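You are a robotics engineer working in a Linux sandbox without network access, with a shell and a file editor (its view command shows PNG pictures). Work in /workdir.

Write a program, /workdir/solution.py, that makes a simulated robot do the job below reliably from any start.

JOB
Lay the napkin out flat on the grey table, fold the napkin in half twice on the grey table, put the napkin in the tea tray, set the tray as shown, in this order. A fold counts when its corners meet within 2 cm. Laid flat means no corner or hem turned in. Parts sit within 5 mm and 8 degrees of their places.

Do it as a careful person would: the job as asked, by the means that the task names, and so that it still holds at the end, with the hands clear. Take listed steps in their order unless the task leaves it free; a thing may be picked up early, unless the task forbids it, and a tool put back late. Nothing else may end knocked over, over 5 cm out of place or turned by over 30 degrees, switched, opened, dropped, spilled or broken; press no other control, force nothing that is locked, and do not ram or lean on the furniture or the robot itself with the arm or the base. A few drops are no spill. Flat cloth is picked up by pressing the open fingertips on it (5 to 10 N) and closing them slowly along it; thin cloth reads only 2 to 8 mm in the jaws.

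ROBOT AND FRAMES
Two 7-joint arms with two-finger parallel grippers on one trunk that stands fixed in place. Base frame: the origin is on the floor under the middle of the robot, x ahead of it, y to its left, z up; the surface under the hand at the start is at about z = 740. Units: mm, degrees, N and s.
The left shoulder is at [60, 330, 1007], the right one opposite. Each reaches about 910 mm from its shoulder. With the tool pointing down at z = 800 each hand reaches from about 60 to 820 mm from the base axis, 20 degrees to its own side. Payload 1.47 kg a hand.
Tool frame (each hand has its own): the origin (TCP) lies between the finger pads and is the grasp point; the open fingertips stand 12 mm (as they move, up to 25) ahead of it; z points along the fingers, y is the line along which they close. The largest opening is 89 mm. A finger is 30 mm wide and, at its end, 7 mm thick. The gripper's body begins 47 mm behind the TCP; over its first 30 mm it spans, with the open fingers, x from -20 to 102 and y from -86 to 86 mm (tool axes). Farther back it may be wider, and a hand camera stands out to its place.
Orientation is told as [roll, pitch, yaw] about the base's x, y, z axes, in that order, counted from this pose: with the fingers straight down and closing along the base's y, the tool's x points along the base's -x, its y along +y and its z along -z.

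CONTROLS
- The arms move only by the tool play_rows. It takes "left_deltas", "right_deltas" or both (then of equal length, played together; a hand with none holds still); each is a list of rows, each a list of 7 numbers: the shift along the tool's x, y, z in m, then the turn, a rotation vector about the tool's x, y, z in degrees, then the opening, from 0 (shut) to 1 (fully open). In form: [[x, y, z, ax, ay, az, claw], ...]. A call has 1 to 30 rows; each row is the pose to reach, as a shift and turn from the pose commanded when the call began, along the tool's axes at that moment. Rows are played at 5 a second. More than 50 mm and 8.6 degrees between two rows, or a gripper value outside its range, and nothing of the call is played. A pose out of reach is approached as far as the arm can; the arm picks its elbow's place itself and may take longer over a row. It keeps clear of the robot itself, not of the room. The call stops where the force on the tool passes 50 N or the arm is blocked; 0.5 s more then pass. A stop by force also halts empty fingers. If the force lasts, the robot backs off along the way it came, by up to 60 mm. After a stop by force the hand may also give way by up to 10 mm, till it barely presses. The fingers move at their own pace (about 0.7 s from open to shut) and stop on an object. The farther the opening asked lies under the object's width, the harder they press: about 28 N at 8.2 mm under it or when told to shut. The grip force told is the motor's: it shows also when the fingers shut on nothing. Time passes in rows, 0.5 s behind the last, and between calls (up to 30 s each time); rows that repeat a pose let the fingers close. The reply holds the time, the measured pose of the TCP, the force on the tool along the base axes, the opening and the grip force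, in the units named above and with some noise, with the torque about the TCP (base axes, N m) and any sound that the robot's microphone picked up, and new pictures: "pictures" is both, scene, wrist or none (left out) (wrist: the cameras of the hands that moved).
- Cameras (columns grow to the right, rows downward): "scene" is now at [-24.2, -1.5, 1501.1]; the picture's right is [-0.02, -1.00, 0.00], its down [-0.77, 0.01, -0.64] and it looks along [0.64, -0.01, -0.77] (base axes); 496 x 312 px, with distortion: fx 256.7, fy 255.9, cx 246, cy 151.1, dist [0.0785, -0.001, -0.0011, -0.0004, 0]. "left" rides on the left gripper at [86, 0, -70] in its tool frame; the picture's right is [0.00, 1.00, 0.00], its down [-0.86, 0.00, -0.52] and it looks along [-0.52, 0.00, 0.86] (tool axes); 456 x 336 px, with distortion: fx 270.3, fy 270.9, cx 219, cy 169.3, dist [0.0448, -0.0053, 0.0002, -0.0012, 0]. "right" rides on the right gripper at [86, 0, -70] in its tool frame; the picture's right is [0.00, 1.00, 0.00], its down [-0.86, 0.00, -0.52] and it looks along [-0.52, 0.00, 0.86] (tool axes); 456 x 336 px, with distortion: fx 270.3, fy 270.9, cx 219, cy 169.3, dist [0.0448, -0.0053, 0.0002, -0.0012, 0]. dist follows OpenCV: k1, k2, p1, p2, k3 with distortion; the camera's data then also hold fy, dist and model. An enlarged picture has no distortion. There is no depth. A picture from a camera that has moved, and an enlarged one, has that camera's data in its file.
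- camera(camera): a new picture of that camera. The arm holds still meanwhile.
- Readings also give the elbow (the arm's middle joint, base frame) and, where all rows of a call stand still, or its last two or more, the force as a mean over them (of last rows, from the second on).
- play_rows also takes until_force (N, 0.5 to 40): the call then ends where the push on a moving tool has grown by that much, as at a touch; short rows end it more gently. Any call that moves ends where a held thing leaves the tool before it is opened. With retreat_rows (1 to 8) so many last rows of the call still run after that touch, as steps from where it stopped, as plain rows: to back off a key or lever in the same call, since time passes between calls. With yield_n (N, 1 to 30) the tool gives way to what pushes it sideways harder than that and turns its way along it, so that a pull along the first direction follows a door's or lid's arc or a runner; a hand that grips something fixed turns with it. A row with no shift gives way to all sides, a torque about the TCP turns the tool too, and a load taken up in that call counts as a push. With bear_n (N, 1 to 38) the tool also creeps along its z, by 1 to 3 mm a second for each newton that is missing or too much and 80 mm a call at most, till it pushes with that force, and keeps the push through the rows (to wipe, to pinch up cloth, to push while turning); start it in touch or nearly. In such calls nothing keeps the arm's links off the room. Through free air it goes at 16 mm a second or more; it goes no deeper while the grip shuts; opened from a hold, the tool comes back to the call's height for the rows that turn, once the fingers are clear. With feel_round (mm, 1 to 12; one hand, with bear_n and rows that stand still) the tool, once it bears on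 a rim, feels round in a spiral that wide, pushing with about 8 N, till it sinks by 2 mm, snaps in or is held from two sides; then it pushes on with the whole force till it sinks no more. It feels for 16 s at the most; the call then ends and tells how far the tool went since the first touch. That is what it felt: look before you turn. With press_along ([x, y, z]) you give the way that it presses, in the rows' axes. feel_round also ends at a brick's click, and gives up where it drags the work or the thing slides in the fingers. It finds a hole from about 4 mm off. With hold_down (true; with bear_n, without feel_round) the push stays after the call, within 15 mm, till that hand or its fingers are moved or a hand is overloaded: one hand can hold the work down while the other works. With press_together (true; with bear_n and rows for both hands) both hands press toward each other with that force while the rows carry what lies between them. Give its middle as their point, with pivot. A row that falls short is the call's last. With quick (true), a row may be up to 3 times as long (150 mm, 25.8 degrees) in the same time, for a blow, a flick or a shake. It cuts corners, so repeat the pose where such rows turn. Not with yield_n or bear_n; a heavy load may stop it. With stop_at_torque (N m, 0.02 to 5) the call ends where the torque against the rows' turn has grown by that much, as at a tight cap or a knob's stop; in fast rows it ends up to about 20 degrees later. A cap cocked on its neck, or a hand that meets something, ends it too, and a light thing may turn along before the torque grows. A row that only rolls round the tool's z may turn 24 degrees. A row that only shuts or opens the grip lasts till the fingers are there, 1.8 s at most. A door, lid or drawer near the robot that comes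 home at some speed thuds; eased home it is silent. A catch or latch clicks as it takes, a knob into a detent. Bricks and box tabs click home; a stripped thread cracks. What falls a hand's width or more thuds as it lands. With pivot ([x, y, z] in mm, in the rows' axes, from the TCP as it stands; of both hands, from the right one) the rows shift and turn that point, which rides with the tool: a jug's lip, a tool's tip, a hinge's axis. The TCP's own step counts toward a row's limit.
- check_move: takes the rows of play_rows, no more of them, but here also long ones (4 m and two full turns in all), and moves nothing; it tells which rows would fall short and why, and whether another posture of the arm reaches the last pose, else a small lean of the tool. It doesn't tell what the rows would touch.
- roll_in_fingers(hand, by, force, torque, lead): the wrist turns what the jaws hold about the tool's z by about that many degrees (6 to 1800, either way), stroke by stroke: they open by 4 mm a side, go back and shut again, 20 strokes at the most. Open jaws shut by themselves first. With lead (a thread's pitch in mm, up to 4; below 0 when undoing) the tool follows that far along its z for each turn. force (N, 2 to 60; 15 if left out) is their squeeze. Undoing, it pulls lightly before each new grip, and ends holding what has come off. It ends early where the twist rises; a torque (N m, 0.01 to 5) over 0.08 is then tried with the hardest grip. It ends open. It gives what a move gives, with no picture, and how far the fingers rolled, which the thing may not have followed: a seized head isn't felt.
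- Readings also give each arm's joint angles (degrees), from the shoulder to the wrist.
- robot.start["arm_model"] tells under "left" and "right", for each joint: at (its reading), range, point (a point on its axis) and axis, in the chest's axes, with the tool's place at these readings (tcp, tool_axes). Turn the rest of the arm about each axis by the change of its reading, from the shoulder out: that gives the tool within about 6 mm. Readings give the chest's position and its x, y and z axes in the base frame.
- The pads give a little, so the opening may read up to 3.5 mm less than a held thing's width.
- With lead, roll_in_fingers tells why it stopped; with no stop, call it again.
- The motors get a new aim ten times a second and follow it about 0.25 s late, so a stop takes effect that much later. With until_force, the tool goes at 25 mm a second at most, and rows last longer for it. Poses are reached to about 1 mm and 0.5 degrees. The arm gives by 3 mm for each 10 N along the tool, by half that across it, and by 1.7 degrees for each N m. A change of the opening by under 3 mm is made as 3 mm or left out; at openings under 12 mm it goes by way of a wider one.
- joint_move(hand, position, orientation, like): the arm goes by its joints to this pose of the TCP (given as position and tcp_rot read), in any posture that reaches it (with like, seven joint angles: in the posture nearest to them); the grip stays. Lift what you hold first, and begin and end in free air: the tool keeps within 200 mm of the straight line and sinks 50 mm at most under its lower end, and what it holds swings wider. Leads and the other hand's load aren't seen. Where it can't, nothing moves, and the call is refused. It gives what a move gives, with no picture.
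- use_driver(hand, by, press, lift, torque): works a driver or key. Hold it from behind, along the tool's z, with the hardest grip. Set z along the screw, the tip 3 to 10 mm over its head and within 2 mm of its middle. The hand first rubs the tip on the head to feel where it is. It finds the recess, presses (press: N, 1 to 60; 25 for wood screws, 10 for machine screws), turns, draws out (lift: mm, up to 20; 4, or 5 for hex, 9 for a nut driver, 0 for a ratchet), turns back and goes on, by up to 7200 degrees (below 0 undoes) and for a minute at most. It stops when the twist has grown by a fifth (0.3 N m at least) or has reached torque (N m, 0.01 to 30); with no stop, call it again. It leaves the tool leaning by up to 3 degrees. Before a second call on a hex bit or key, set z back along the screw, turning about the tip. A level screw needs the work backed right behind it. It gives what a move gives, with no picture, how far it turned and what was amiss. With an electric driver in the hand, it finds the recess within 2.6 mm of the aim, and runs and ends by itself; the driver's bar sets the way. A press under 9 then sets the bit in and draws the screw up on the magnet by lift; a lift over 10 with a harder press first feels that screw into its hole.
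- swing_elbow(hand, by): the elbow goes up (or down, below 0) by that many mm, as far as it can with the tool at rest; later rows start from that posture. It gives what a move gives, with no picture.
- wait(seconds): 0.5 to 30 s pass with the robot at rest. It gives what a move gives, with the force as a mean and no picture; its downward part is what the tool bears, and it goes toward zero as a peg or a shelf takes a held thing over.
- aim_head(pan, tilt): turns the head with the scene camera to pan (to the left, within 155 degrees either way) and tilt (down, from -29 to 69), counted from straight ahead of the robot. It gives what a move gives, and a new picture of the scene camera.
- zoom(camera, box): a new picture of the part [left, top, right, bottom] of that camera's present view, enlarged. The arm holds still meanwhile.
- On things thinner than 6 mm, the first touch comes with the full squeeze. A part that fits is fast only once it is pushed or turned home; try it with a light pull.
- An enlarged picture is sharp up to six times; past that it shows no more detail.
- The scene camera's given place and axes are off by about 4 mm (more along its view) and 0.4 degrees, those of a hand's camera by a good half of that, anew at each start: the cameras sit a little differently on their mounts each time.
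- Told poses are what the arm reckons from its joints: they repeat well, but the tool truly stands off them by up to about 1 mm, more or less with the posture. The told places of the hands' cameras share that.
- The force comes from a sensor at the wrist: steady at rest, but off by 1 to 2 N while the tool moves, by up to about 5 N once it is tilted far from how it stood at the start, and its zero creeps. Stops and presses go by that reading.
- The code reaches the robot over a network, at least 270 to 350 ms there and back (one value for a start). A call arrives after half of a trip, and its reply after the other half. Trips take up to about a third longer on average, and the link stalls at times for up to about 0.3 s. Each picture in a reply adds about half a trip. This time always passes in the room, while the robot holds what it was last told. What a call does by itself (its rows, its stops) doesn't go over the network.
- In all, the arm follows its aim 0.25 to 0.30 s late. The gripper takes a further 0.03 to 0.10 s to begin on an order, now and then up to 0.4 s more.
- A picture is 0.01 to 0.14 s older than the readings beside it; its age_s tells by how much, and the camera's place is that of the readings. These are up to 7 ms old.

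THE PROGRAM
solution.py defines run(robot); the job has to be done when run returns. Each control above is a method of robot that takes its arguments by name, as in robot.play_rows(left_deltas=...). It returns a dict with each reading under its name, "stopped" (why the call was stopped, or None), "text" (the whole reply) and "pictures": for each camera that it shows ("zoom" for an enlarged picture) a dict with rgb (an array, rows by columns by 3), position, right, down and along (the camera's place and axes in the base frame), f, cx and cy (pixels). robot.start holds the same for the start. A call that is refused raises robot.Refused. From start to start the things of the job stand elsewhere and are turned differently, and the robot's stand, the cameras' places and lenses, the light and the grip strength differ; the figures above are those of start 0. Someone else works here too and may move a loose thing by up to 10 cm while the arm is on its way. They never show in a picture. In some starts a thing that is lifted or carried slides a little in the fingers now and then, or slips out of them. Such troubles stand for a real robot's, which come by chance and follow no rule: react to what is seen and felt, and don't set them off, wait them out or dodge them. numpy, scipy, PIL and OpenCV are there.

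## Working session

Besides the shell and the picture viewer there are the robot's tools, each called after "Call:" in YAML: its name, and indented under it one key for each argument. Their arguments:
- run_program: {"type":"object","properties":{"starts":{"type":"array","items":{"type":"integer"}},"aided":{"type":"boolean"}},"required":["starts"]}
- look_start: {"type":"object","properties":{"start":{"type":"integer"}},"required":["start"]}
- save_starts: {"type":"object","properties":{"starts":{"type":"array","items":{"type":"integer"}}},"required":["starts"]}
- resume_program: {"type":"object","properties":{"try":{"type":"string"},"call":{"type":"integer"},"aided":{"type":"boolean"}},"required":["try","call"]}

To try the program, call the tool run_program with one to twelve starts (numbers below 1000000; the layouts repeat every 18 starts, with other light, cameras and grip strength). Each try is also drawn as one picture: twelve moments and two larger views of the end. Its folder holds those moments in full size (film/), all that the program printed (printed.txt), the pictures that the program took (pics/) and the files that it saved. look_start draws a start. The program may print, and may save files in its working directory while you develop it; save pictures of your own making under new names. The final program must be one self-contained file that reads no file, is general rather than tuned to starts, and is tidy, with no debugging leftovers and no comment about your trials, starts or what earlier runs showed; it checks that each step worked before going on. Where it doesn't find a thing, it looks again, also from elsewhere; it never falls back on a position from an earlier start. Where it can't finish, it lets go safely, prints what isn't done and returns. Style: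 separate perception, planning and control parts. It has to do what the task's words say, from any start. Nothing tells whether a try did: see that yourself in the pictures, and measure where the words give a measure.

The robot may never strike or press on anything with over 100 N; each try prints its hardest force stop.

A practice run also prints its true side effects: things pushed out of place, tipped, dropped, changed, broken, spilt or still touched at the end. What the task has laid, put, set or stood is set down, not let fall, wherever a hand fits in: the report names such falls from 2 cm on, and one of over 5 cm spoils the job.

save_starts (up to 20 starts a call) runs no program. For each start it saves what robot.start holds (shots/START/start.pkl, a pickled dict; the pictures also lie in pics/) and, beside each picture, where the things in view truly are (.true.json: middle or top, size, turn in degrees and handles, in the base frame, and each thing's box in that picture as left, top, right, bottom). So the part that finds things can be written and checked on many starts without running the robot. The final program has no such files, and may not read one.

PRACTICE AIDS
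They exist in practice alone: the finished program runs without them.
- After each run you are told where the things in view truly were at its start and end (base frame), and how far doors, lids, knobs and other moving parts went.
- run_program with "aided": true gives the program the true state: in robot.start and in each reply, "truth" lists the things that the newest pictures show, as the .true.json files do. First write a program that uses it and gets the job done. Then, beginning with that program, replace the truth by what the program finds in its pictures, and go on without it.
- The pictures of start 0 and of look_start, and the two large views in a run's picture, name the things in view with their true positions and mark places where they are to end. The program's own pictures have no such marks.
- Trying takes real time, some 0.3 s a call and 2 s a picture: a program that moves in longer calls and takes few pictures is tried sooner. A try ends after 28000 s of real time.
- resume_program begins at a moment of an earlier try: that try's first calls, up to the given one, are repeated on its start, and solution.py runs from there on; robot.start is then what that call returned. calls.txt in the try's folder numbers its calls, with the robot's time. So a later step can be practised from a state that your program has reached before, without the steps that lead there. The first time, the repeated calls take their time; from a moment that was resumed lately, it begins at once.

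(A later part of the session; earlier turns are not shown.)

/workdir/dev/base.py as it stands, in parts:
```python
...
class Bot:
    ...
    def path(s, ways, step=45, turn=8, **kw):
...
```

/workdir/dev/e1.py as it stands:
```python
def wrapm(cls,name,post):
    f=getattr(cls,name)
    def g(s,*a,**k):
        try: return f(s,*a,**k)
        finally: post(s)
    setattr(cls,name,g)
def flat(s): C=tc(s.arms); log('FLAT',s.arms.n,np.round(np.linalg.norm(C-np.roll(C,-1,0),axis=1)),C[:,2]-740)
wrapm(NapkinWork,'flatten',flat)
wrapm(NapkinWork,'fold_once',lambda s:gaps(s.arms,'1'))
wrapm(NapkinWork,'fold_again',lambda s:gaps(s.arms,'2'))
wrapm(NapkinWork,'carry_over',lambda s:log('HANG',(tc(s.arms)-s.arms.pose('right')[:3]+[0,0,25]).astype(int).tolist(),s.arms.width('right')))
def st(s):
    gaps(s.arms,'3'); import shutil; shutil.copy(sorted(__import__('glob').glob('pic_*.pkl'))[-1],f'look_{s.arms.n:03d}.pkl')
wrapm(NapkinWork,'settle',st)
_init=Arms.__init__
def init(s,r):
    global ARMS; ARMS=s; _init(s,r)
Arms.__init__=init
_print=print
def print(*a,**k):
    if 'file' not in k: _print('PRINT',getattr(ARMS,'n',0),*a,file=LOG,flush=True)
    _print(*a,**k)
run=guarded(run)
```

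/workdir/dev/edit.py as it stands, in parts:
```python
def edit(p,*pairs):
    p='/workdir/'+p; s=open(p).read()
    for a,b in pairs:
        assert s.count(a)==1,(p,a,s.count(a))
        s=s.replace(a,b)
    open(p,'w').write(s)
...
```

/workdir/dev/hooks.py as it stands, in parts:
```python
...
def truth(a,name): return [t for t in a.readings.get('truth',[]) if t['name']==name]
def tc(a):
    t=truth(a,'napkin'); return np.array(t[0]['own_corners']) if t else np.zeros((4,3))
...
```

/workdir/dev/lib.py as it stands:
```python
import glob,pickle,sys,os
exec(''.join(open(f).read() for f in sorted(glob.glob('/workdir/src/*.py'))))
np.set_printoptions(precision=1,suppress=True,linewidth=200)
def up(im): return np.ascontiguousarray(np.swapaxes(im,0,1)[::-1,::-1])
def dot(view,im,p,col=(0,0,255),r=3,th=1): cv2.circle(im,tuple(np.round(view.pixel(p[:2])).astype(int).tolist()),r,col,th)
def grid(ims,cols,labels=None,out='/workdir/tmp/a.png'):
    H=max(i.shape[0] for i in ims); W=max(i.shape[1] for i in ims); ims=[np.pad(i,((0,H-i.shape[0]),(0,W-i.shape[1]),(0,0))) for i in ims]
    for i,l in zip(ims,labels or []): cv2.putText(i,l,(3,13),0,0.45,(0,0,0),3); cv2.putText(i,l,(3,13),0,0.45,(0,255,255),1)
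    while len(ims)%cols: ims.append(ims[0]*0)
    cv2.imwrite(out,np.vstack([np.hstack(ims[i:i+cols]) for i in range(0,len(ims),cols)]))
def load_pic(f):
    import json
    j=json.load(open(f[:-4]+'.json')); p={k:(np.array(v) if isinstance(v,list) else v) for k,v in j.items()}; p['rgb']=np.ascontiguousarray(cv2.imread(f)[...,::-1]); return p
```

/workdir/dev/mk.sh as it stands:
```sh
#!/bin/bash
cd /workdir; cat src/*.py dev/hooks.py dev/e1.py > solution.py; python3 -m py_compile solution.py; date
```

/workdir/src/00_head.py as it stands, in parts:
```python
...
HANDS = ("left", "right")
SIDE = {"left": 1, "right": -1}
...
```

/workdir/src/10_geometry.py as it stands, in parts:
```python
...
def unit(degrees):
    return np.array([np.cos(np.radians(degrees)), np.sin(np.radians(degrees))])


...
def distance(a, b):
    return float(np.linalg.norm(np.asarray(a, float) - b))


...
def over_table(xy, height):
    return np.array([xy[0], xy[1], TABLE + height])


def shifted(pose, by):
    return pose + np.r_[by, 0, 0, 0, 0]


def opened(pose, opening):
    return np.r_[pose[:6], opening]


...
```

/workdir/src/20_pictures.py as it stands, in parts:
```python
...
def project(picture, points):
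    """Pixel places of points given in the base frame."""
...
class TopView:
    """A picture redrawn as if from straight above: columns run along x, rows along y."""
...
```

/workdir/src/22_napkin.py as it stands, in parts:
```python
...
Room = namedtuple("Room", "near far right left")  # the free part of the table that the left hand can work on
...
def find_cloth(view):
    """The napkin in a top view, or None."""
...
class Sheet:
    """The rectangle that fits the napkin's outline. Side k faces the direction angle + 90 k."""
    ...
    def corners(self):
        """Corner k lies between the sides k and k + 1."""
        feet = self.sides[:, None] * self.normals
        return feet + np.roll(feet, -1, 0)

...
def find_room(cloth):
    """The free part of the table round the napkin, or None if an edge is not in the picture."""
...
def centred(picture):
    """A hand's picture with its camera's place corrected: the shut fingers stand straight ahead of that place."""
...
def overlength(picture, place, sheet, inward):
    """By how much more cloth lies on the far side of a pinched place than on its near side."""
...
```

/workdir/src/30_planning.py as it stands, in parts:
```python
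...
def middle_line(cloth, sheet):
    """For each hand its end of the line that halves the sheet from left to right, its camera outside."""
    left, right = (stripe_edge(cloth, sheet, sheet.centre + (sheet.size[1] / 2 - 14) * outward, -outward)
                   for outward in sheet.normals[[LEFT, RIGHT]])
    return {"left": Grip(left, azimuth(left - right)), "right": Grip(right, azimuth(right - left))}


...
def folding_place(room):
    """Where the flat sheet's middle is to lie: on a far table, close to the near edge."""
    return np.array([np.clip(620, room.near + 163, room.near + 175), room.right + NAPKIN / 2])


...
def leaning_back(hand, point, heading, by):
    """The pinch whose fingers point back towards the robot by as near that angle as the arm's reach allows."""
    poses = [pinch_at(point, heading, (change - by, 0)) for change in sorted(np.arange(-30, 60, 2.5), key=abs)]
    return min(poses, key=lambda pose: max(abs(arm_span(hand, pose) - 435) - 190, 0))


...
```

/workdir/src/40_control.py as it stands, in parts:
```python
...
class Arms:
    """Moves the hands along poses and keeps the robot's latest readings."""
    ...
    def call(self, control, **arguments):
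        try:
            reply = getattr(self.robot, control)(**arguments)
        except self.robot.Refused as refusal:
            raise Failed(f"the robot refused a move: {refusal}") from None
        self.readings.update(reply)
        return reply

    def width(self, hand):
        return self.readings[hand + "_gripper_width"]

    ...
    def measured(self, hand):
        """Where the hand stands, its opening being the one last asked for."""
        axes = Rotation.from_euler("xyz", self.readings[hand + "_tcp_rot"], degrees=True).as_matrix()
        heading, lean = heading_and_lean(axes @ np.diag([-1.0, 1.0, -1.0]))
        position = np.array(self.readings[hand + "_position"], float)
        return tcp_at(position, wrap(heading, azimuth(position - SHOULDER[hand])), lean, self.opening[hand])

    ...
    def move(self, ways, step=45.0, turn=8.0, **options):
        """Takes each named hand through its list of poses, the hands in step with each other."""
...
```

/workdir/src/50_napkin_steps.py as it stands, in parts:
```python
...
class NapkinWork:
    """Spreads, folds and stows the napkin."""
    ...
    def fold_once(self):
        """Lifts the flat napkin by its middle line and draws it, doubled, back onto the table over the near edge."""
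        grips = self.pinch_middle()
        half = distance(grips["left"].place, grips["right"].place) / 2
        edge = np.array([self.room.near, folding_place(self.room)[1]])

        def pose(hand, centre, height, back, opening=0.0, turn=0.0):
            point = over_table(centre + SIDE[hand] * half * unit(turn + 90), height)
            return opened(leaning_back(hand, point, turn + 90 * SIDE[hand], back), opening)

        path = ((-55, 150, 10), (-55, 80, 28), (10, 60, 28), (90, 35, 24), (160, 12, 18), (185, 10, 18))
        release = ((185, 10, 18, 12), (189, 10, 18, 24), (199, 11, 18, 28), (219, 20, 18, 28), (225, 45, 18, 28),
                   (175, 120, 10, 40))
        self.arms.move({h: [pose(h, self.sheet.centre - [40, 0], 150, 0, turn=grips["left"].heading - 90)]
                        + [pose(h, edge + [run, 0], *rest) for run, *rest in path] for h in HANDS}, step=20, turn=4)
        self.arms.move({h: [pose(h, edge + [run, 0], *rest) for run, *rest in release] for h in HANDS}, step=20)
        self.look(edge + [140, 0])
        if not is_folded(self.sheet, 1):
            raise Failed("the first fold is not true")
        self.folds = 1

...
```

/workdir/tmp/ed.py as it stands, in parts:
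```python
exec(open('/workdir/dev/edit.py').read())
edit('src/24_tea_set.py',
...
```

```bash
cd /workdir; cat > dev/e_peek.py <<'E'
def run(robot):
    a=Arms(robot); a.call('wait',seconds=0.5); print('T',a.readings['time'],(tc(a)-[0,0,740]).round().astype(int).tolist(),a.measured('left')[:3],a.measured('right')[:3],a.width('left'),a.width('right'))
    t=truth(a,'napkin'); print({k:v for k,v in t[0].items() if k not in('own_corners',)} if t else None)
E
cp dev/e_peek.py dev/e1.py; bash dev/mk.sh; awk '{printf "%s %s %s | ",$1,$2,$4}' runs/078_start355/calls.txt | cut -c1500-3200
```

```text
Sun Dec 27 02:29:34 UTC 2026
_move | 77 184.8 play_rows | 78 187.2 play_rows | 79 190.7 play_rows | 80 196.1 play_rows | 81 199.2 play_rows | 82 201.8 joint_move | 83 203.3 play_rows | 84 203.6 camera | 85 205.7 play_rows | 86 207.1 joint_move | 87 207.4 camera | 88 210.2 play_rows | 89 211.8 joint_move | 90 212.2 camera | 91 215.2 play_rows | 92 219.1 play_rows | 93 220.3 play_rows | 94 222.8 joint_move | 95 224.2 play_rows | 96 224.6 camera | 97 227.8 joint_move | 98 229.2 play_rows | 99 231.7 play_rows | 100 235.1 play_rows | 101 238.8 play_rows | 102 242.0 play_rows | 103 245.5 joint_move | 104 247.0 play_rows | 105 257.3 play_rows | 106 260.1 play_rows | 107 262.7 play_rows | 108 266.8 play_rows | 109 267.1 camera | 110 269.6 play_rows | 111 275.2 play_rows | 112 278.1 play_rows | 113 281.5 play_rows | 114 284.1 play_rows | 115 284.4 camera | 116 286.5 joint_move | 117 286.8 camera | 118 290.7 play_rows | 119 291.0 camera | 120 295.5 play_rows | 121 295.8 camera | 122 298.5 joint_move | 123 298.8 camera | 124 300.6 joint_move | 125 300.9 camera | 126 304.9 play_rows | 127 305.2 camera | 128 307.4 play_rows | 129 307.8 camera | 130 312.2 play_rows | 131 318.0 play_rows | 132 320.6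 play_rows | 133 324.5 play_rows | 134 324.8 camera | 135 326.4 play_rows | 136 329.4 play_rows | 137 331.6 play_rows | 138 333.5 play_rows | 139 335.2 play_rows | 140 335.6 camera | 141 338.0 joint_move | 142 338.3 camera | 143 342.1 play_rows | 144 342.4 camera | 145 344.7 play_rows | 146 345.1 camera | 147 348.3 play_rows | 148 354.2 play_rows | 149 356.6 play_rows | 150 360.6 play_rows | 151 360.9 camera | 152 362.6 play_rows | 153 365.5 play_rows | 154 367.5 play_rows | 155 370.1 play_rows | 156 372.1 play_rows | 157
```

Call:
resume_program:
  try: "078_start353"
  call: 90
  aided: true

```text
start 353: the program ran to its end; ended at 203 s after 1 calls; force stops 0; side effects: none; picture: runs/079_start353/film.png
truly, at the start (base frame, mm): napkin middle [587.0, 320.0, 757.0], its own corners [[526.0, 352.0, 740.0], [611.0, 405.0, 748.0], [722.0, 299.0, 741.0], [541.0, 239.0, 743.0]], 35% lying open; grey table top [700.0, -135.0, 740.0], turned 90.0 degrees; tea tray top [645.0, -408.0, 745.0], turned -95.0 degrees; tea tray middle [649.0, -358.0, 749.0], turned -95.0 degrees; red saucer middle [524.0, -80.0, 747.0], turned 177.0 degrees; green tea beaker middle [442.0, -318.0, 774.0], turned -90.0 degrees; red saucer middle [442.0, -246.0, 756.0], turned -90.0 degrees; green tea beaker middle [442.0, -386.0, 774.0], turned -90.0 degrees; copper tea caddy middle [442.0, -454.0, 779.0], turned -90.0 degrees; cup board middle [442.0, -310.0, 744.0], turned -90.0 degrees
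truly, at the end (base frame, mm): napkin middle [455.0, 258.0, 744.0], its own corners [[386.0, 186.0, 741.0], [388.0, 192.0, 751.0], [386.0, 191.0, 742.0], [400.0, 207.0, 742.0]], 25% lying open; grey table top [700.0, -135.0, 740.0], turned 90.0 degrees; tea tray top [645.0, -408.0, 745.0], turned -95.0 degrees; tea tray middle [649.0, -358.0, 749.0], turned -95.0 degrees; red saucer middle [524.0, -80.0, 747.0], turned 177.0 degrees; green tea beaker middle [442.0, -318.0, 774.0], turned -90.0 degrees; red saucer middle [442.0, -246.0, 756.0], turned -90.0 degrees; green tea beaker middle [442.0, -386.0, 774.0], turned -90.0 degrees; copper tea caddy middle [442.0, -454.0, 779.0], turned -90.0 degrees; cup board middle [442.0, -310.0, 744.0], turned -90.0 degrees
T 202.6 [[386, 186, 1], [388, 192, 11], [386, 191, 2], [400, 207, 2]] [ 358.5  262.1 1076.2] [ 400.1 -420.2 1030.1] 88.7 88.7
{'name': 'napkin', 'centre': [455.0, 258.0, 744.0], 'corners': [[384.0, 325.0, 756.0], [386.0, 186.0, 741.0], [532.0, 186.0, 743.0], [532.0, 334.0, 750.0]], 'top_z': 766.0, 'lies_open': 0.25}
```

```bash
cd /workdir; ls runs/078_start353/pics/*.png | xargs -n1 basename | tr '\n' ' ' | cut -c1-700; python3 - <<'E'
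exec(open('dev/lib.py').read())
fs=[f for f in sorted(glob.glob('runs/078_start353/pics/*.png')) if 75<int(os.path.basename(f)[:3])<=106]
ims=[];labs=[]
for f in fs[-6:]:
    ims.append(cv2.resize(cv2.imread(f),None,fx=1.2,fy=1.2,interpolation=cv2.INTER_CUBIC)); labs.append(os.path.basename(f))
grid(ims,3,labs)
E
```

```text
000_left.png 000_right.png 000_scene.png 004_left.png 006_left.png 014_left.png 022_left.png 030_left.png 038_left.png 046_left.png 054_left.png 056_left.png 064_left.png 074_left.png 076_left.png 079_left.png 081_left.png 088_left.png 089_right.png 098_left.png 105_left.png 116_left.png 120_right.png 123_left.png 130_left.png 146_right.png 153_right.png 155_right.png 157_right.png 160_right.png 162_right.png 164_right.png 166_right.png 168_right.png 174_right.png 181_right.png 183_right.png 185_right.png 187_right.png 193_right.png 200_right.png 202_right.png 204_right.png 206_right.png 212_right.png 218_right.png 220_right.png 223_right.png 225_right.png 230_right.png 237_right.png 239_rig
```

View /workdir/tmp/a.png

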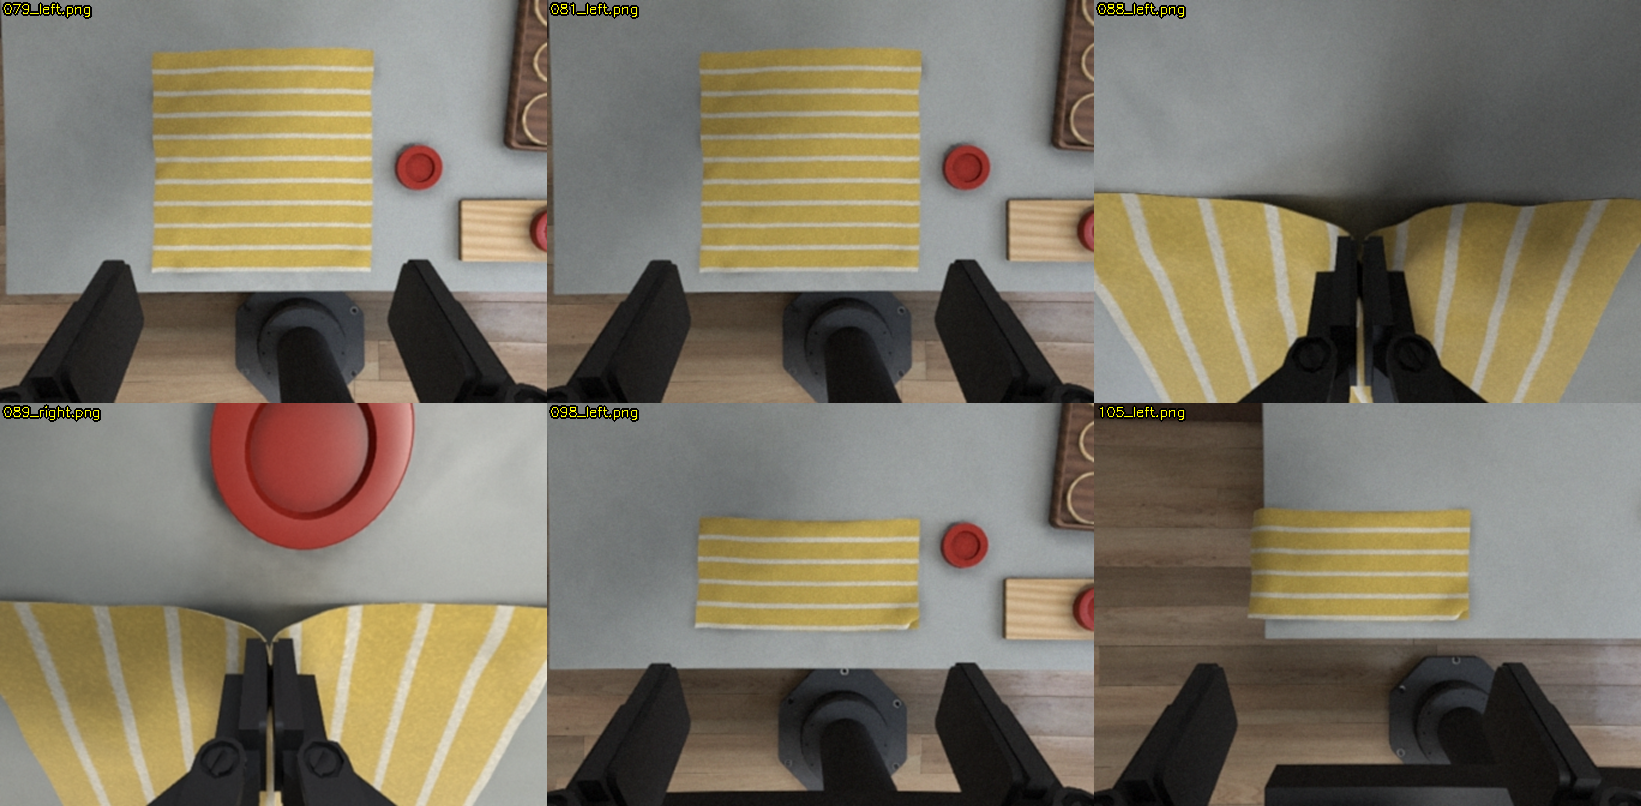

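```bash
cd /workdir; sed -n 62,82p runs/078_start353/calls.txt | tr '\n' '|'; echo; ls runs/078_start353/film; python3 - <<'E'
exec(open('dev/lib.py').read())
ims=[]
for n in ('081','098','105'):
    p=load_pic(f'runs/078_start353/pics/{n}_left.png'); c=find_cloth(TopView(p,p['position'],420,fingers=True)); S=Sheet(c)
    print(n,S.size,S.worst_gap,np.round(S.bluntness,1),S.white_side,S.corners.round().tolist())
    ims.append(up(TopView(p,S.corners[2]+[20,20],50,0.25).rgb[...,::-1]))
grid(ims,3)
E
```

```text
62 129.8 s camera|63 133.8 s play_rows|64 135.4 s play_rows|65 141.6 s play_rows|66 142.7 s play_rows|67 142.9 s camera|68 143.4 s camera|69 150.4 s play_rows|70 152.6 s play_rows|71 155.9 s play_rows|72 159.3 s play_rows|73 161.2 s joint_move|74 162.6 s play_rows|75 162.9 s camera|76 167.3 s play_rows|77 171.7 s play_rows|78 173.0 s play_rows|79 175.5 s joint_move|80 176.9 s play_rows|81 177.1 s camera|82 180.7 s joint_move|
00_0s.png
01_29s.png
02_55s.png
03_77s.png
04_105s.png
05_135s.png
06_172s.png
07_216s.png
08_270s.png
09_336s.png
10_416s.png
11_510s.png
081 [298.8 292.7] 6.533225000271753 [ 3.5 -0.6  1.4  2.2] 2 [[687.0, 270.0], [388.0, 271.0], [387.0, -22.0], [686.0, -23.0]]
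098 [147.9 296.5] 3.740853831800109 [ 4.   0.  -2.9 -0.6] 2 [[562.0, 272.0], [414.0, 273.0], [412.0, -23.0], [560.0, -25.0]]
105 [147.  293.4] 4.117146090884161 [ 4.3  0.  -2.3 -1.1] 2 [[535.0, 481.0], [388.0, 483.0], [384.0, 190.0], [531.0, 188.0]]
```

View /workdir/tmp/a.png

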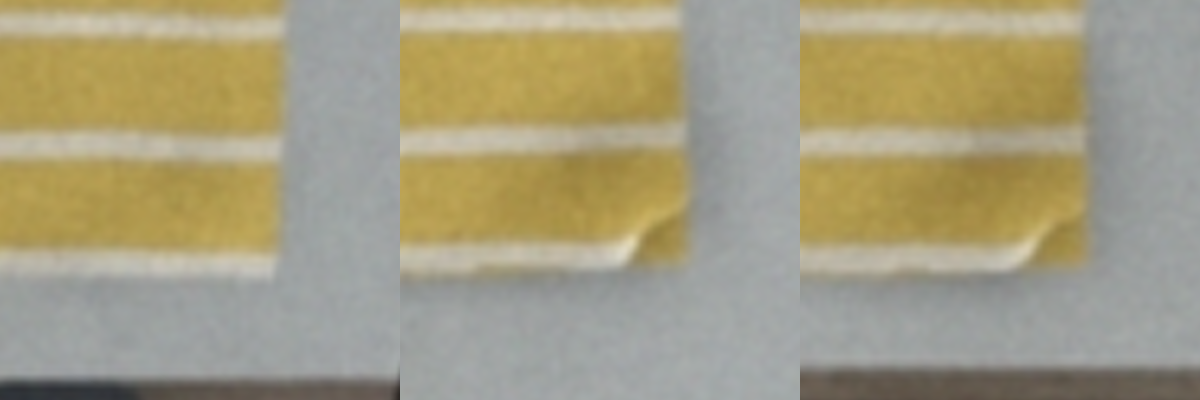

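```bash
cd /workdir; python3 - <<'E'
exec(open('dev/lib.py').read())
for n in ('004','006'):
    p=load_pic(f'runs/078_start353/pics/{n}_left.png'); c=find_cloth(TopView(p,p['position'],420,fingers=True)); print(find_room(c))
E
cat > dev/e_f1.py <<'E'
def cs(a,tag): print(tag,(tc(a)-[0,0,740]).round().astype(int).tolist(),a.measured('right')[:3]-[0,0,765],flush=True)
def run(robot):
    a=Arms(robot); s=NapkinWork(a); s.room=Room(360.5,745.5,-21.0,465.0)
    P={h:a.measured(h) for h in HANDS}; cs(a,'start'); print(P)
    half=distance(P['left'][:2],P['right'][:2])/2; centre=(P['left'][:2]+P['right'][:2])/2
    edge = np.array([s.room.near, folding_place(s.room)[1]])
    def pose(hand, centre, height, back, opening=0.0, turn=0.0):
        point = over_table(centre + SIDE[hand] * half * unit(turn + 90), height)
        return opened(leaning_back(hand, point, turn + 90 * SIDE[hand], back), opening)
    path = ((-55, 150, 10), (-55, 80, 28), (10, 60, 28), (90, 35, 24), (160, 12, 18), (185, 10, 18))
    W={h: [pose(h, centre - [40, 0], 150, 0, turn=P['left'][3]-90)]+[pose(h, edge + [run, 0], *rest) for run, *rest in path] for h in HANDS}
    for k in range(7):
        a.move({h:[W[h][k]] for h in HANDS},step=20,turn=4,pictures='scene'); cs(a,k)
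E
cp dev/e_f1.py dev/e1.py; bash dev/mk.sh
```

```text
Room(near=np.float64(361.70760965788355), far=np.float64(746.7076096578835), right=np.float64(-22.80000000000001), left=np.float64(464.42153328739596))
Room(near=np.float64(361.64095386969063), far=np.float64(746.6409538696906), right=np.float64(-23.80000000000001), left=np.float64(463.1488922774849))
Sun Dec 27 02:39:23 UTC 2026
```

Call:
resume_program:
  try: "078_start353"
  call: 68
  aided: true

```text
start 353: the program ran to its end; ended at 158 s after 7 calls; force stops 0; side effects: tt cloth is still touched; picture: runs/080_start353/film.png
truly, at the start (base frame, mm): napkin middle [587.0, 320.0, 757.0], its own corners [[526.0, 352.0, 740.0], [611.0, 405.0, 748.0], [722.0, 299.0, 741.0], [541.0, 239.0, 743.0]], 35% lying open; grey table top [700.0, -135.0, 740.0], turned 90.0 degrees; tea tray top [645.0, -408.0, 745.0], turned -95.0 degrees; tea tray middle [649.0, -358.0, 749.0], turned -95.0 degrees; red saucer middle [524.0, -80.0, 747.0], turned 177.0 degrees; green tea beaker middle [442.0, -318.0, 774.0], turned -90.0 degrees; red saucer middle [442.0, -246.0, 756.0], turned -90.0 degrees; green tea beaker middle [442.0, -386.0, 774.0], turned -90.0 degrees; copper tea caddy middle [442.0, -454.0, 779.0], turned -90.0 degrees; cup board middle [442.0, -310.0, 744.0], turned -90.0 degrees
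truly, at the end (base frame, mm): napkin middle [482.0, 126.0, 742.0], its own corners [[414.0, 276.0, 747.0], [414.0, 270.0, 741.0], [414.0, -23.0, 741.0], [427.0, -11.0, 741.0]], 50% lying open; grey table top [700.0, -135.0, 740.0], turned 90.0 degrees; tea tray middle [649.0, -358.0, 749.0], turned -95.0 degrees; red saucer middle [524.0, -80.0, 747.0], turned 177.0 degrees; green tea beaker middle [442.0, -318.0, 774.0], turned -90.0 degrees; red saucer middle [442.0, -246.0, 756.0], turned -90.0 degrees; green tea beaker middle [442.0, -386.0, 774.0], turned -90.0 degrees; copper tea caddy middle [442.0, -454.0, 779.0], turned -90.0 degrees; cup board middle [442.0, -310.0, 744.0], turned -90.0 degrees; tea tray leaflet middle [913.0, -36.0, 873.0], turned -92.0 degrees
start [[407, 274, 4], [661, 268, 1], [662, -25, 1], [408, -21, 1]] [535.   -8.2  23.8]
{'left': array([534.9, 256.1, 791. ,  90.1,   0. ,  -0.2,   0. ]), 'right': array([535. ,  -8.2, 788.8, -90. ,   0.1,   0.1,   0. ])}
0 [[492, 271, 16], [515, 264, 19], [506, -25, 18], [504, -13, 27]] [494.5  -8.6 149.6]
1 [[291, 275, 18], [312, 268, 19], [307, -22, 18], [306, -10, 29]] [310.   -6.5 149.4]
2 [[299, 276, -49], [318, 268, -50], [309, -22, -51], [309, -9, -37]] [317.8  -4.5  77.5]
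3 [[354, 274, -70], [372, 266, -71], [361, -24, -72], [363, -11, -58]] [381.8  -6.9  56.7]
4 [[334, 272, -24], [350, 268, -31], [349, -23, -30], [354, -11, -17]] [460.9  -6.2  32.3]
5 [[389, 276, 6], [390, 270, 1], [390, -23, 1], [402, -11, 1]] [528.2  -5.8  11.1]
6 [[414, 276, 6], [414, 270, 1], [414, -23, 1], [426, -11, 1]] [551.8  -6.4   8.1]
```

```bash
cd /workdir; python3 - <<'E'
s=open('dev/e_f1.py').read()
s=s[:s.index('    for k in range(7):')]+'''    for t in np.linspace(0,1,9)[1:]:
        a.move({h:[P[h]+t*(W[h][0]-P[h])] for h in HANDS},step=20,turn=4,pictures='right'); cs(a,t)
    for z in (20,40):
        a.move({h:[shifted(W[h][0],[0,0,z])] for h in HANDS},step=20,turn=4,pictures='right'); cs(a,z)
    a.scene=a.call('camera',camera='scene')['pictures']['scene']; p=a.scene; c=project(p,tc(a)[3]); a.call('zoom',camera='scene',box=[int(c[0]-30),int(c[1]-20),int(c[0]+30),int(c[1]+20)])
'''
open('dev/e1.py','w').write(s)
E
bash dev/mk.sh
```

```text
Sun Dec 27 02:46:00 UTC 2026
```

Call:
resume_program:
  try: "078_start353"
  call: 68
  aided: true

```text
start 353: the program crashed; ended at 144 s after 1 calls; force stops 0; side effects: tt cloth is still touched; picture: runs/081_start353/film.png
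truly, at the start (base frame, mm): napkin middle [587.0, 320.0, 757.0], its own corners [[526.0, 352.0, 740.0], [611.0, 405.0, 748.0], [722.0, 299.0, 741.0], [541.0, 239.0, 743.0]], 35% lying open; grey table top [700.0, -135.0, 740.0], turned 90.0 degrees; tea tray top [645.0, -408.0, 745.0], turned -95.0 degrees; tea tray middle [649.0, -358.0, 749.0], turned -95.0 degrees; red saucer middle [524.0, -80.0, 747.0], turned 177.0 degrees; green tea beaker middle [442.0, -318.0, 774.0], turned -90.0 degrees; red saucer middle [442.0, -246.0, 756.0], turned -90.0 degrees; green tea beaker middle [442.0, -386.0, 774.0], turned -90.0 degrees; copper tea caddy middle [442.0, -454.0, 779.0], turned -90.0 degrees; cup board middle [442.0, -310.0, 744.0], turned -90.0 degrees
truly, at the end (base frame, mm): napkin middle [536.0, 125.0, 747.0], its own corners [[407.0, 274.0, 744.0], [661.0, 268.0, 741.0], [662.0, -25.0, 741.0], [408.0, -21.0, 741.0]], 87% lying open; grey table top [700.0, -135.0, 740.0], turned 90.0 degrees; tea tray top [645.0, -408.0, 745.0], turned -95.0 degrees; tea tray middle [649.0, -358.0, 749.0], turned -95.0 degrees; red saucer middle [524.0, -80.0, 747.0], turned 177.0 degrees; green tea beaker middle [442.0, -318.0, 774.0], turned -90.0 degrees; red saucer middle [442.0, -246.0, 756.0], turned -90.0 degrees; green tea beaker middle [442.0, -386.0, 774.0], turned -90.0 degrees; copper tea caddy middle [442.0, -454.0, 779.0], turned -90.0 degrees; cup board middle [442.0, -310.0, 744.0], turned -90.0 degrees; tea tray leaflet middle [913.0, -36.0, 873.0], turned -92.0 degrees
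start [[407, 274, 4], [661, 268, 1], [662, -25, 1], [408, -21, 1]] [535.1  -8.2  23.7]
{'left': array([534.8, 256.3, 790.8,  90.1,   0. ,  -0.2,   0. ]), 'right': array([535.1,  -8.2, 788.7, -90. ,   0.1,   0.1,   0. ])}
Traceback (most recent call last):
  File "solution.py", line 1840, in run
    a.move({h:[P[h]+t*(W[h][0]-P[h])] for h in HANDS},step=20,turn=4,pictures='right'); cs(a,t)
    ~~~~~~^^^^^^^^^^^^^^^^^^^^^^^^^^^^^^^^^^^^^^^^^^^^^^^^^^^^^^^^^^^^^^^^^^^^^^^^^^^^
  File "solution.py", line 1032, in move
    return self.play(rows, **options)
           ~~~~~~~~~^^^^^^^^^^^^^^^^^
  File "solution.py", line 1048, in play
    reply = self.call("play_rows", **deltas, **options)
  File "solution.py", line 1749, in call
    r=_call(s,c,**k)
  File "solution.py", line 990, in call
    raise Failed(f"the robot refused a move: {refusal}") from None
<run_path>.Failed: the robot refused a move: pictures must be both, scene, wrist or none
```

```bash
cd /workdir; sed -i "s/pictures='right'/pictures='scene'/g" dev/e1.py; bash dev/mk.sh
```

```text
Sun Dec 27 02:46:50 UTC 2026
```

Call:
resume_program:
  try: "078_start353"
  call: 68
  aided: true

```text
start 353: the program ran to its end; ended at 157 s after 12 calls; force stops 0; side effects: tt cloth is still touched; picture: runs/082_start353/film.png
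truly, at the start (base frame, mm): napkin middle [587.0, 320.0, 757.0], its own corners [[526.0, 352.0, 740.0], [611.0, 405.0, 748.0], [722.0, 299.0, 741.0], [541.0, 239.0, 743.0]], 35% lying open; grey table top [700.0, -135.0, 740.0], turned 90.0 degrees; tea tray top [645.0, -408.0, 745.0], turned -95.0 degrees; tea tray middle [649.0, -358.0, 749.0], turned -95.0 degrees; red saucer middle [524.0, -80.0, 747.0], turned 177.0 degrees; green tea beaker middle [442.0, -318.0, 774.0], turned -90.0 degrees; red saucer middle [442.0, -246.0, 756.0], turned -90.0 degrees; green tea beaker middle [442.0, -386.0, 774.0], turned -90.0 degrees; copper tea caddy middle [442.0, -454.0, 779.0], turned -90.0 degrees; cup board middle [442.0, -310.0, 744.0], turned -90.0 degrees
truly, at the end (base frame, mm): napkin middle [495.0, 124.0, 864.0], its own corners [[491.0, 272.0, 796.0], [512.0, 266.0, 800.0], [508.0, -24.0, 798.0], [505.0, -15.0, 803.0]], 10% lying open; grey table top [700.0, -135.0, 740.0], turned 90.0 degrees; tea tray top [645.0, -408.0, 745.0], turned -95.0 degrees; tea tray middle [649.0, -358.0, 749.0], turned -95.0 degrees; red saucer middle [524.0, -80.0, 747.0], turned 177.0 degrees; green tea beaker middle [442.0, -318.0, 774.0], turned -90.0 degrees; red saucer middle [442.0, -246.0, 756.0], turned -90.0 degrees; green tea beaker middle [442.0, -386.0, 774.0], turned -90.0 degrees; copper tea caddy middle [442.0, -454.0, 779.0], turned -90.0 degrees; cup board middle [442.0, -310.0, 744.0], turned -90.0 degrees; tea tray leaflet middle [913.0, -36.0, 873.0], turned -92.0 degrees
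start [[407, 274, 4], [661, 268, 1], [662, -25, 1], [408, -21, 1]] [535.1  -8.2  23.7]
{'left': array([534.8, 256.3, 790.8,  90.1,   0. ,  -0.2,   0. ]), 'right': array([535.1,  -8.2, 788.7, -90. ,   0.1,   0.1,   0. ])}
0.125 [[410, 274, 4], [649, 267, 1], [649, -25, 1], [411, -21, 1]] [530.3  -9.1  40. ]
0.25 [[411, 273, 6], [636, 267, 1], [630, -24, 1], [415, -21, 1]] [525.2  -6.9  54.3]
0.375 [[418, 270, 6], [620, 264, 1], [608, -26, 1], [425, -22, 1]] [519.7  -8.8  71.9]
0.5 [[425, 269, 8], [596, 265, 1], [590, -25, 1], [431, -22, 1]] [515.1  -8.3  85.9]
0.625 [[442, 272, 7], [561, 267, 1], [568, -22, 1], [443, -20, 1]] [510.   -8.1 102.4]
0.75 [[453, 272, 6], [541, 267, 1], [549, -23, 1], [454, -21, 1]] [505.8  -7.9 118.8]
0.875 [[498, 271, 1], [518, 265, 4], [510, -25, 3], [509, -10, 8]] [499.9  -8.1 135.2]
1.0 [[494, 272, 16], [513, 266, 19], [507, -23, 16], [504, -14, 22]] [495.4  -8.8 148.1]
20 [[490, 271, 37], [514, 265, 41], [508, -25, 40], [505, -15, 45]] [494.7  -7.6 171.4]
40 [[490, 272, 56], [512, 266, 60], [510, -24, 57], [506, -15, 63]] [494.8  -8.5 189. ]
```

```bash
cd /workdir; python3 - <<'E'
s=open('dev/e_f1.py').read()
s=s[:s.index('    for k in range(7):')]+'''    ts=(np.r_[np.arange(100,146,3.0)]-24)/126
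    a.move({h:[P[h]+t*(W[h][0]-P[h]) for t in ts]+[W[h][0]] for h in HANDS},step=20,turn=4,pictures='scene'); cs(a,0)
    a.move({h:W[h][1:] for h in HANDS},step=20,turn=4,pictures='scene'); cs(a,6)
'''
open('dev/e1.py','w').write(s)
E
bash dev/mk.sh
```

```text
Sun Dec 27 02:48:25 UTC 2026
```

Call:
resume_program:
  try: "078_start353"
  call: 68
  aided: true

```text
start 353: the program ran to its end; ended at 156 s after 2 calls; force stops 0; side effects: tt cloth is still touched; picture: runs/083_start353/film.png
truly, at the start (base frame, mm): napkin middle [587.0, 320.0, 757.0], its own corners [[526.0, 352.0, 740.0], [611.0, 405.0, 748.0], [722.0, 299.0, 741.0], [541.0, 239.0, 743.0]], 35% lying open; grey table top [700.0, -135.0, 740.0], turned 90.0 degrees; tea tray top [645.0, -408.0, 745.0], turned -95.0 degrees; tea tray middle [649.0, -358.0, 749.0], turned -95.0 degrees; red saucer middle [524.0, -80.0, 747.0], turned 177.0 degrees; green tea beaker middle [442.0, -318.0, 774.0], turned -90.0 degrees; red saucer middle [442.0, -246.0, 756.0], turned -90.0 degrees; green tea beaker middle [442.0, -386.0, 774.0], turned -90.0 degrees; copper tea caddy middle [442.0, -454.0, 779.0], turned -90.0 degrees; cup board middle [442.0, -310.0, 744.0], turned -90.0 degrees
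truly, at the end (base frame, mm): napkin middle [481.0, 126.0, 742.0], its own corners [[413.0, 275.0, 746.0], [414.0, 269.0, 741.0], [414.0, -23.0, 741.0], [413.0, -20.0, 741.0]], 50% lying open; grey table top [700.0, -135.0, 740.0], turned 90.0 degrees; tea tray middle [649.0, -358.0, 749.0], turned -95.0 degrees; red saucer middle [524.0, -80.0, 747.0], turned 177.0 degrees; green tea beaker middle [442.0, -318.0, 774.0], turned -90.0 degrees; red saucer middle [442.0, -246.0, 756.0], turned -90.0 degrees; green tea beaker middle [442.0, -386.0, 774.0], turned -90.0 degrees; copper tea caddy middle [442.0, -454.0, 779.0], turned -90.0 degrees; cup board middle [442.0, -310.0, 744.0], turned -90.0 degrees; tea tray leaflet middle [913.0, -36.0, 873.0], turned -92.0 degrees
start [[407, 274, 4], [661, 268, 1], [662, -25, 1], [408, -21, 1]] [535.1  -8.2  23.7]
{'left': array([534.8, 256.3, 790.8,  90.1,   0. ,  -0.2,   0. ]), 'right': array([535.1,  -8.2, 788.7, -90. ,   0.1,   0.1,   0. ])}
0 [[495, 272, 17], [514, 265, 20], [506, -25, 19], [504, -17, 23]] [495.1  -8.  150.6]
6 [[413, 276, 6], [414, 269, 1], [414, -23, 1], [413, -20, 1]] [552.9  -6.9   8.2]
```

```bash
cd /workdir; python3 - <<'E'
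exec(open('dev/edit.py').read())
edit('src/50_napkin_steps.py',('''        path = ((-55, 150, 10), (-55, 80, 28), (10, 60, 28), (90, 35, 24), (160, 12, 18), (185, 10, 18))
''','''        lift = range(102, 151, 3)  # slowly: here the hems sweep inward and leave the table, and a flung corner hooks in
        path = ((-55, 150, 10), (-55, 80, 28), (10, 60, 28), (90, 35, 24), (160, 12, 18), (185, 10, 18))
'''),
('''        self.arms.move({h: [pose(h, self.sheet.centre - [40, 0], 150, 0, turn=grips["left"].heading - 90)]
                        + [pose(h, edge + [run, 0], *rest) for run, *rest in path] for h in HANDS}, step=20, turn=4)
''','''        self.arms.move({h: [pose(h, self.sheet.centre - [height / 4, 0], height, 0, turn=grips["left"].heading - 90)
                            for height in lift] for h in HANDS}, step=20)
        self.arms.move({h: [pose(h, edge + [run, 0], *rest) for run, *rest in path] for h in HANDS}, step=20, turn=4)
'''))
E
cat > dev/e1.py <<'E'
def cs(a,tag): print(tag,(tc(a)-[0,0,740]).round().astype(int).tolist(),flush=True)
def run(robot):
    a=Arms(robot); a.call('camera',camera='left'); cs(a,'now')
E
bash dev/mk.sh; python3 - <<'E'
exec(open('/workdir/dev/lib.py').read())
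fs=[f for f in sorted(glob.glob('/workdir/runs/078_start355/pics/*.png')) if 60<int(os.path.basename(f)[:3])<=111]
ims=[];labs=[]
for f in fs[-6:]:
    ims.append(cv2.resize(cv2.imread(f),None,fx=1.2,fy=1.2,interpolation=cv2.INTER_CUBIC)); labs.append(os.path.basename(f))
grid(ims,3,labs)
E
sed -n 58,84p runs/078_start355/calls.txt | tr '\n' '|'
```

```text
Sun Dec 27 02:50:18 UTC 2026
58 133.2 s play_rows|59 139.6 s play_rows|60 140.6 s play_rows|61 141.0 s camera|62 141.4 s camera|63 149.2 s play_rows|64 151.6 s play_rows|65 155.4 s play_rows|66 159.3 s play_rows|67 161.6 s joint_move|68 163.1 s play_rows|69 163.5 s camera|70 167.9 s play_rows|71 173.1 s play_rows|72 175.1 s play_rows|73 178.1 s joint_move|74 179.6 s play_rows|75 179.9 s camera|76 183.4 s joint_move|77 184.8 s play_rows|78 187.2 s play_rows|79 190.7 s play_rows|80 196.1 s play_rows|81 199.2 s play_rows|82 201.8 s joint_move|83 203.3 s play_rows|84 203.6 s camera|
```

Call:
resume_program:
  try: "078_start355"
  call: 84
  aided: true

```text
start 355: the program ran to its end; ended at 204 s after 1 calls; force stops 0; side effects: none; picture: runs/084_start355/film.png
truly, at the start (base frame, mm): napkin middle [653.0, 408.0, 758.0], its own corners [[547.0, 418.0, 741.0], [652.0, 494.0, 745.0], [792.0, 414.0, 741.0], [610.0, 330.0, 741.0]], 35% lying open; grey table top [750.0, -35.0, 740.0], turned 90.0 degrees; tea tray top [678.0, -306.0, 745.0], turned -97.0 degrees; tea tray middle [684.0, -256.0, 749.0], turned -97.0 degrees; red saucer middle [492.0, -70.0, 756.0], turned -90.0 degrees; green tea beaker middle [492.0, -218.0, 774.0], turned -90.0 degrees; red saucer middle [492.0, -146.0, 756.0], turned -90.0 degrees; green tea beaker middle [499.0, -433.0, 765.0], turned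 -7.0 degrees; copper tea caddy middle [501.0, -327.0, 779.0], turned 18.0 degrees; cup board middle [492.0, -210.0, 744.0], turned -90.0 degrees
truly, at the end (base frame, mm): napkin middle [508.0, 369.0, 744.0], its own corners [[432.0, 298.0, 745.0], [457.0, 302.0, 747.0], [435.0, 301.0, 741.0], [438.0, 297.0, 741.0]], 27% lying open; grey table top [750.0, -35.0, 740.0], turned 90.0 degrees; tea tray top [678.0, -306.0, 745.0], turned -97.0 degrees; tea tray middle [684.0, -256.0, 749.0], turned -97.0 degrees; red saucer middle [492.0, -70.0, 756.0], turned -90.0 degrees; green tea beaker middle [492.0, -218.0, 774.0], turned -90.0 degrees; red saucer middle [492.0, -146.0, 756.0], turned -90.0 degrees; green tea beaker middle [499.0, -433.0, 765.0], turned -7.0 degrees; copper tea caddy middle [501.0, -327.0, 779.0], turned 18.0 degrees; cup board middle [492.0, -210.0, 744.0], turned -90.0 degrees
truly, parts that move: green mailer left front ear turns from 90 (shut) to 0 (open) degrees: -0 at the start, -0 to -0 on the way, -0 at the end; green mailer front wall turns from 90 (shut) to 0 (open) degrees: -0 at the start, -0 to -0 on the way, -0 at the end
now [[432, 298, 5], [457, 302, 7], [435, 301, 1], [438, 297, 1]]
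```

View /workdir/tmp/a.png

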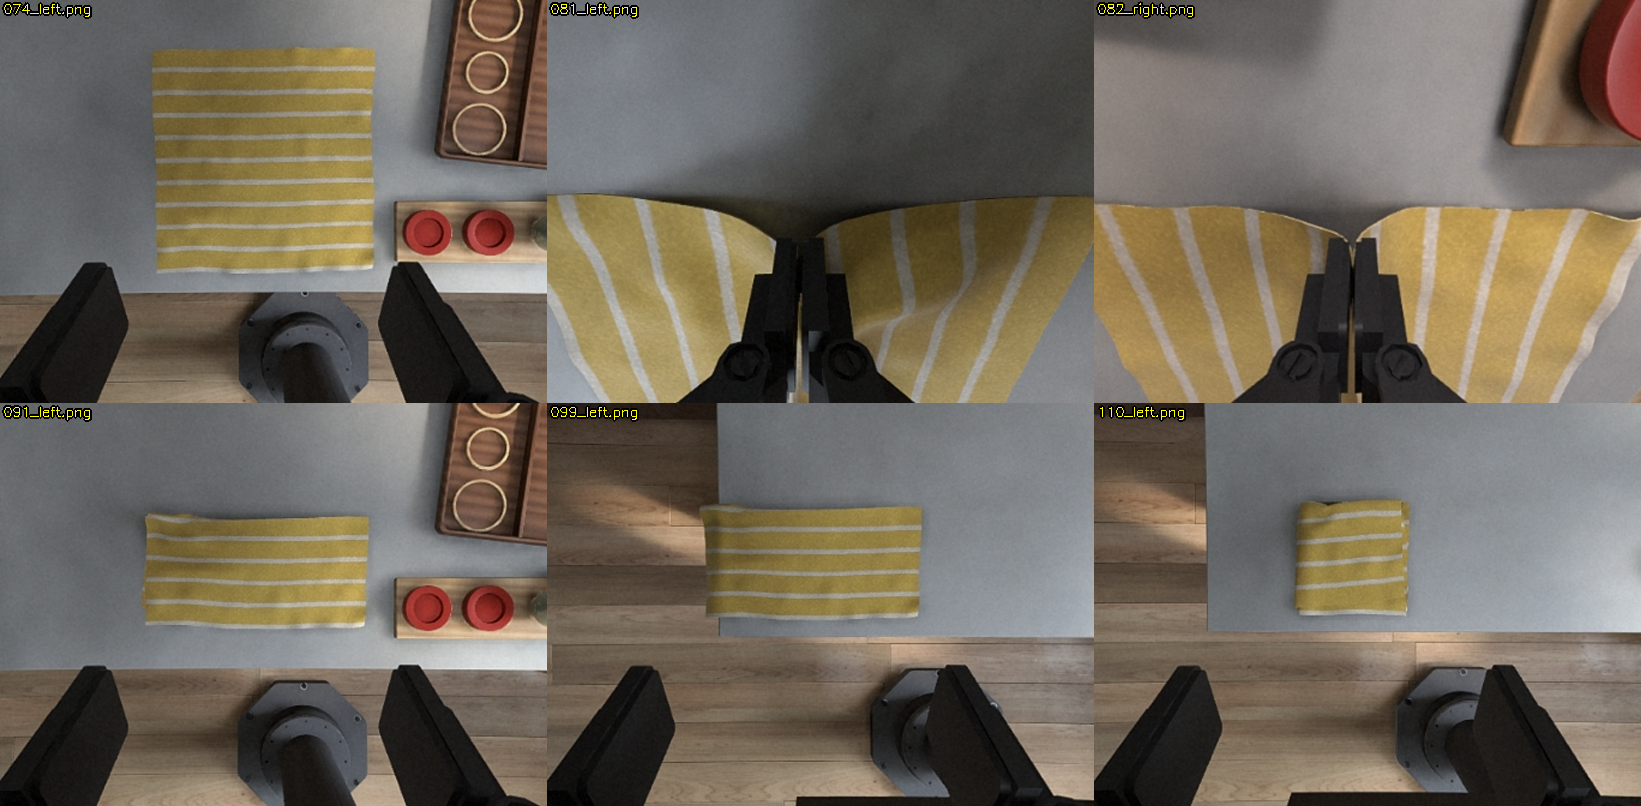

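```bash
cd /workdir; python3 - <<'E'
exec(open('dev/lib.py').read())
p=load_pic('runs/078_start355/pics/074_left.png'); c=find_cloth(TopView(p,p['position'],420,fingers=True)); S=Sheet(c); print(find_room(c),S.size,S.centre)
G=middle_line(c,S); print(G)
ims=[up(TopView(p,S.centre,170,0.7).rgb[...,::-1])]
for h,n in (('left','081'),('right','082')):
    q=load_pic(f'runs/078_start355/pics/{n}_{h}.png'); print(h,overlength(q,G[h].place,S,-unit(G[h].heading)))
    ims.append(up(TopView(centred(q),G[h].place,170,0.7).rgb[...,::-1]))
p=load_pic('runs/078_start355/pics/091_left.png'); c=find_cloth(TopView(p,p['position'],420,fingers=True)); S=Sheet(c); print(S.size,S.worst_gap,S.bluntness)
ims.append(up(TopView(p,S.centre+[0,90],100,0.41).rgb[...,::-1]))
grid(ims,2)
s=open('dev/e_f1.py').read().replace('Room(360.5,745.5,-21.0,465.0)','Room(410.5,795.5,70.0,565.0)')
s=s.replace("cs(a,'start');","a.call('camera',camera='left'); cs(a,'start'); print(a.width('left'),a.width('right'));")
s+='''    release = ((185, 10, 18, 12), (189, 10, 18, 24), (199, 11, 18, 28), (219, 20, 18, 28), (225, 45, 18, 28),(175, 120, 10, 40))
    for run,*rest in release:
        with suppress(Slipped): a.move({h: [pose(h, edge + [run, 0], *rest)] for h in HANDS}, step=20,pictures='both')
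        cs(a,run)
'''
open('dev/e1.py','w').write(s)
E
bash dev/mk.sh
```

```text
None [299.5 292.6] [588.1 143.1]
{'left': Grip(place=array([586.3, 275.4]), heading=90.41763503144755), 'right': Grip(place=array([588.3,  10.8]), heading=-89.58236496855245)}
left -7.0
right -6.0
[147.9 298. ] 5.00558953989696 [np.float64(2.872969191563451), np.float64(2.896181033292596), np.float64(3.58715597432281), np.float64(0.23204521636768516)]
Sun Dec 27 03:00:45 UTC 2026
```

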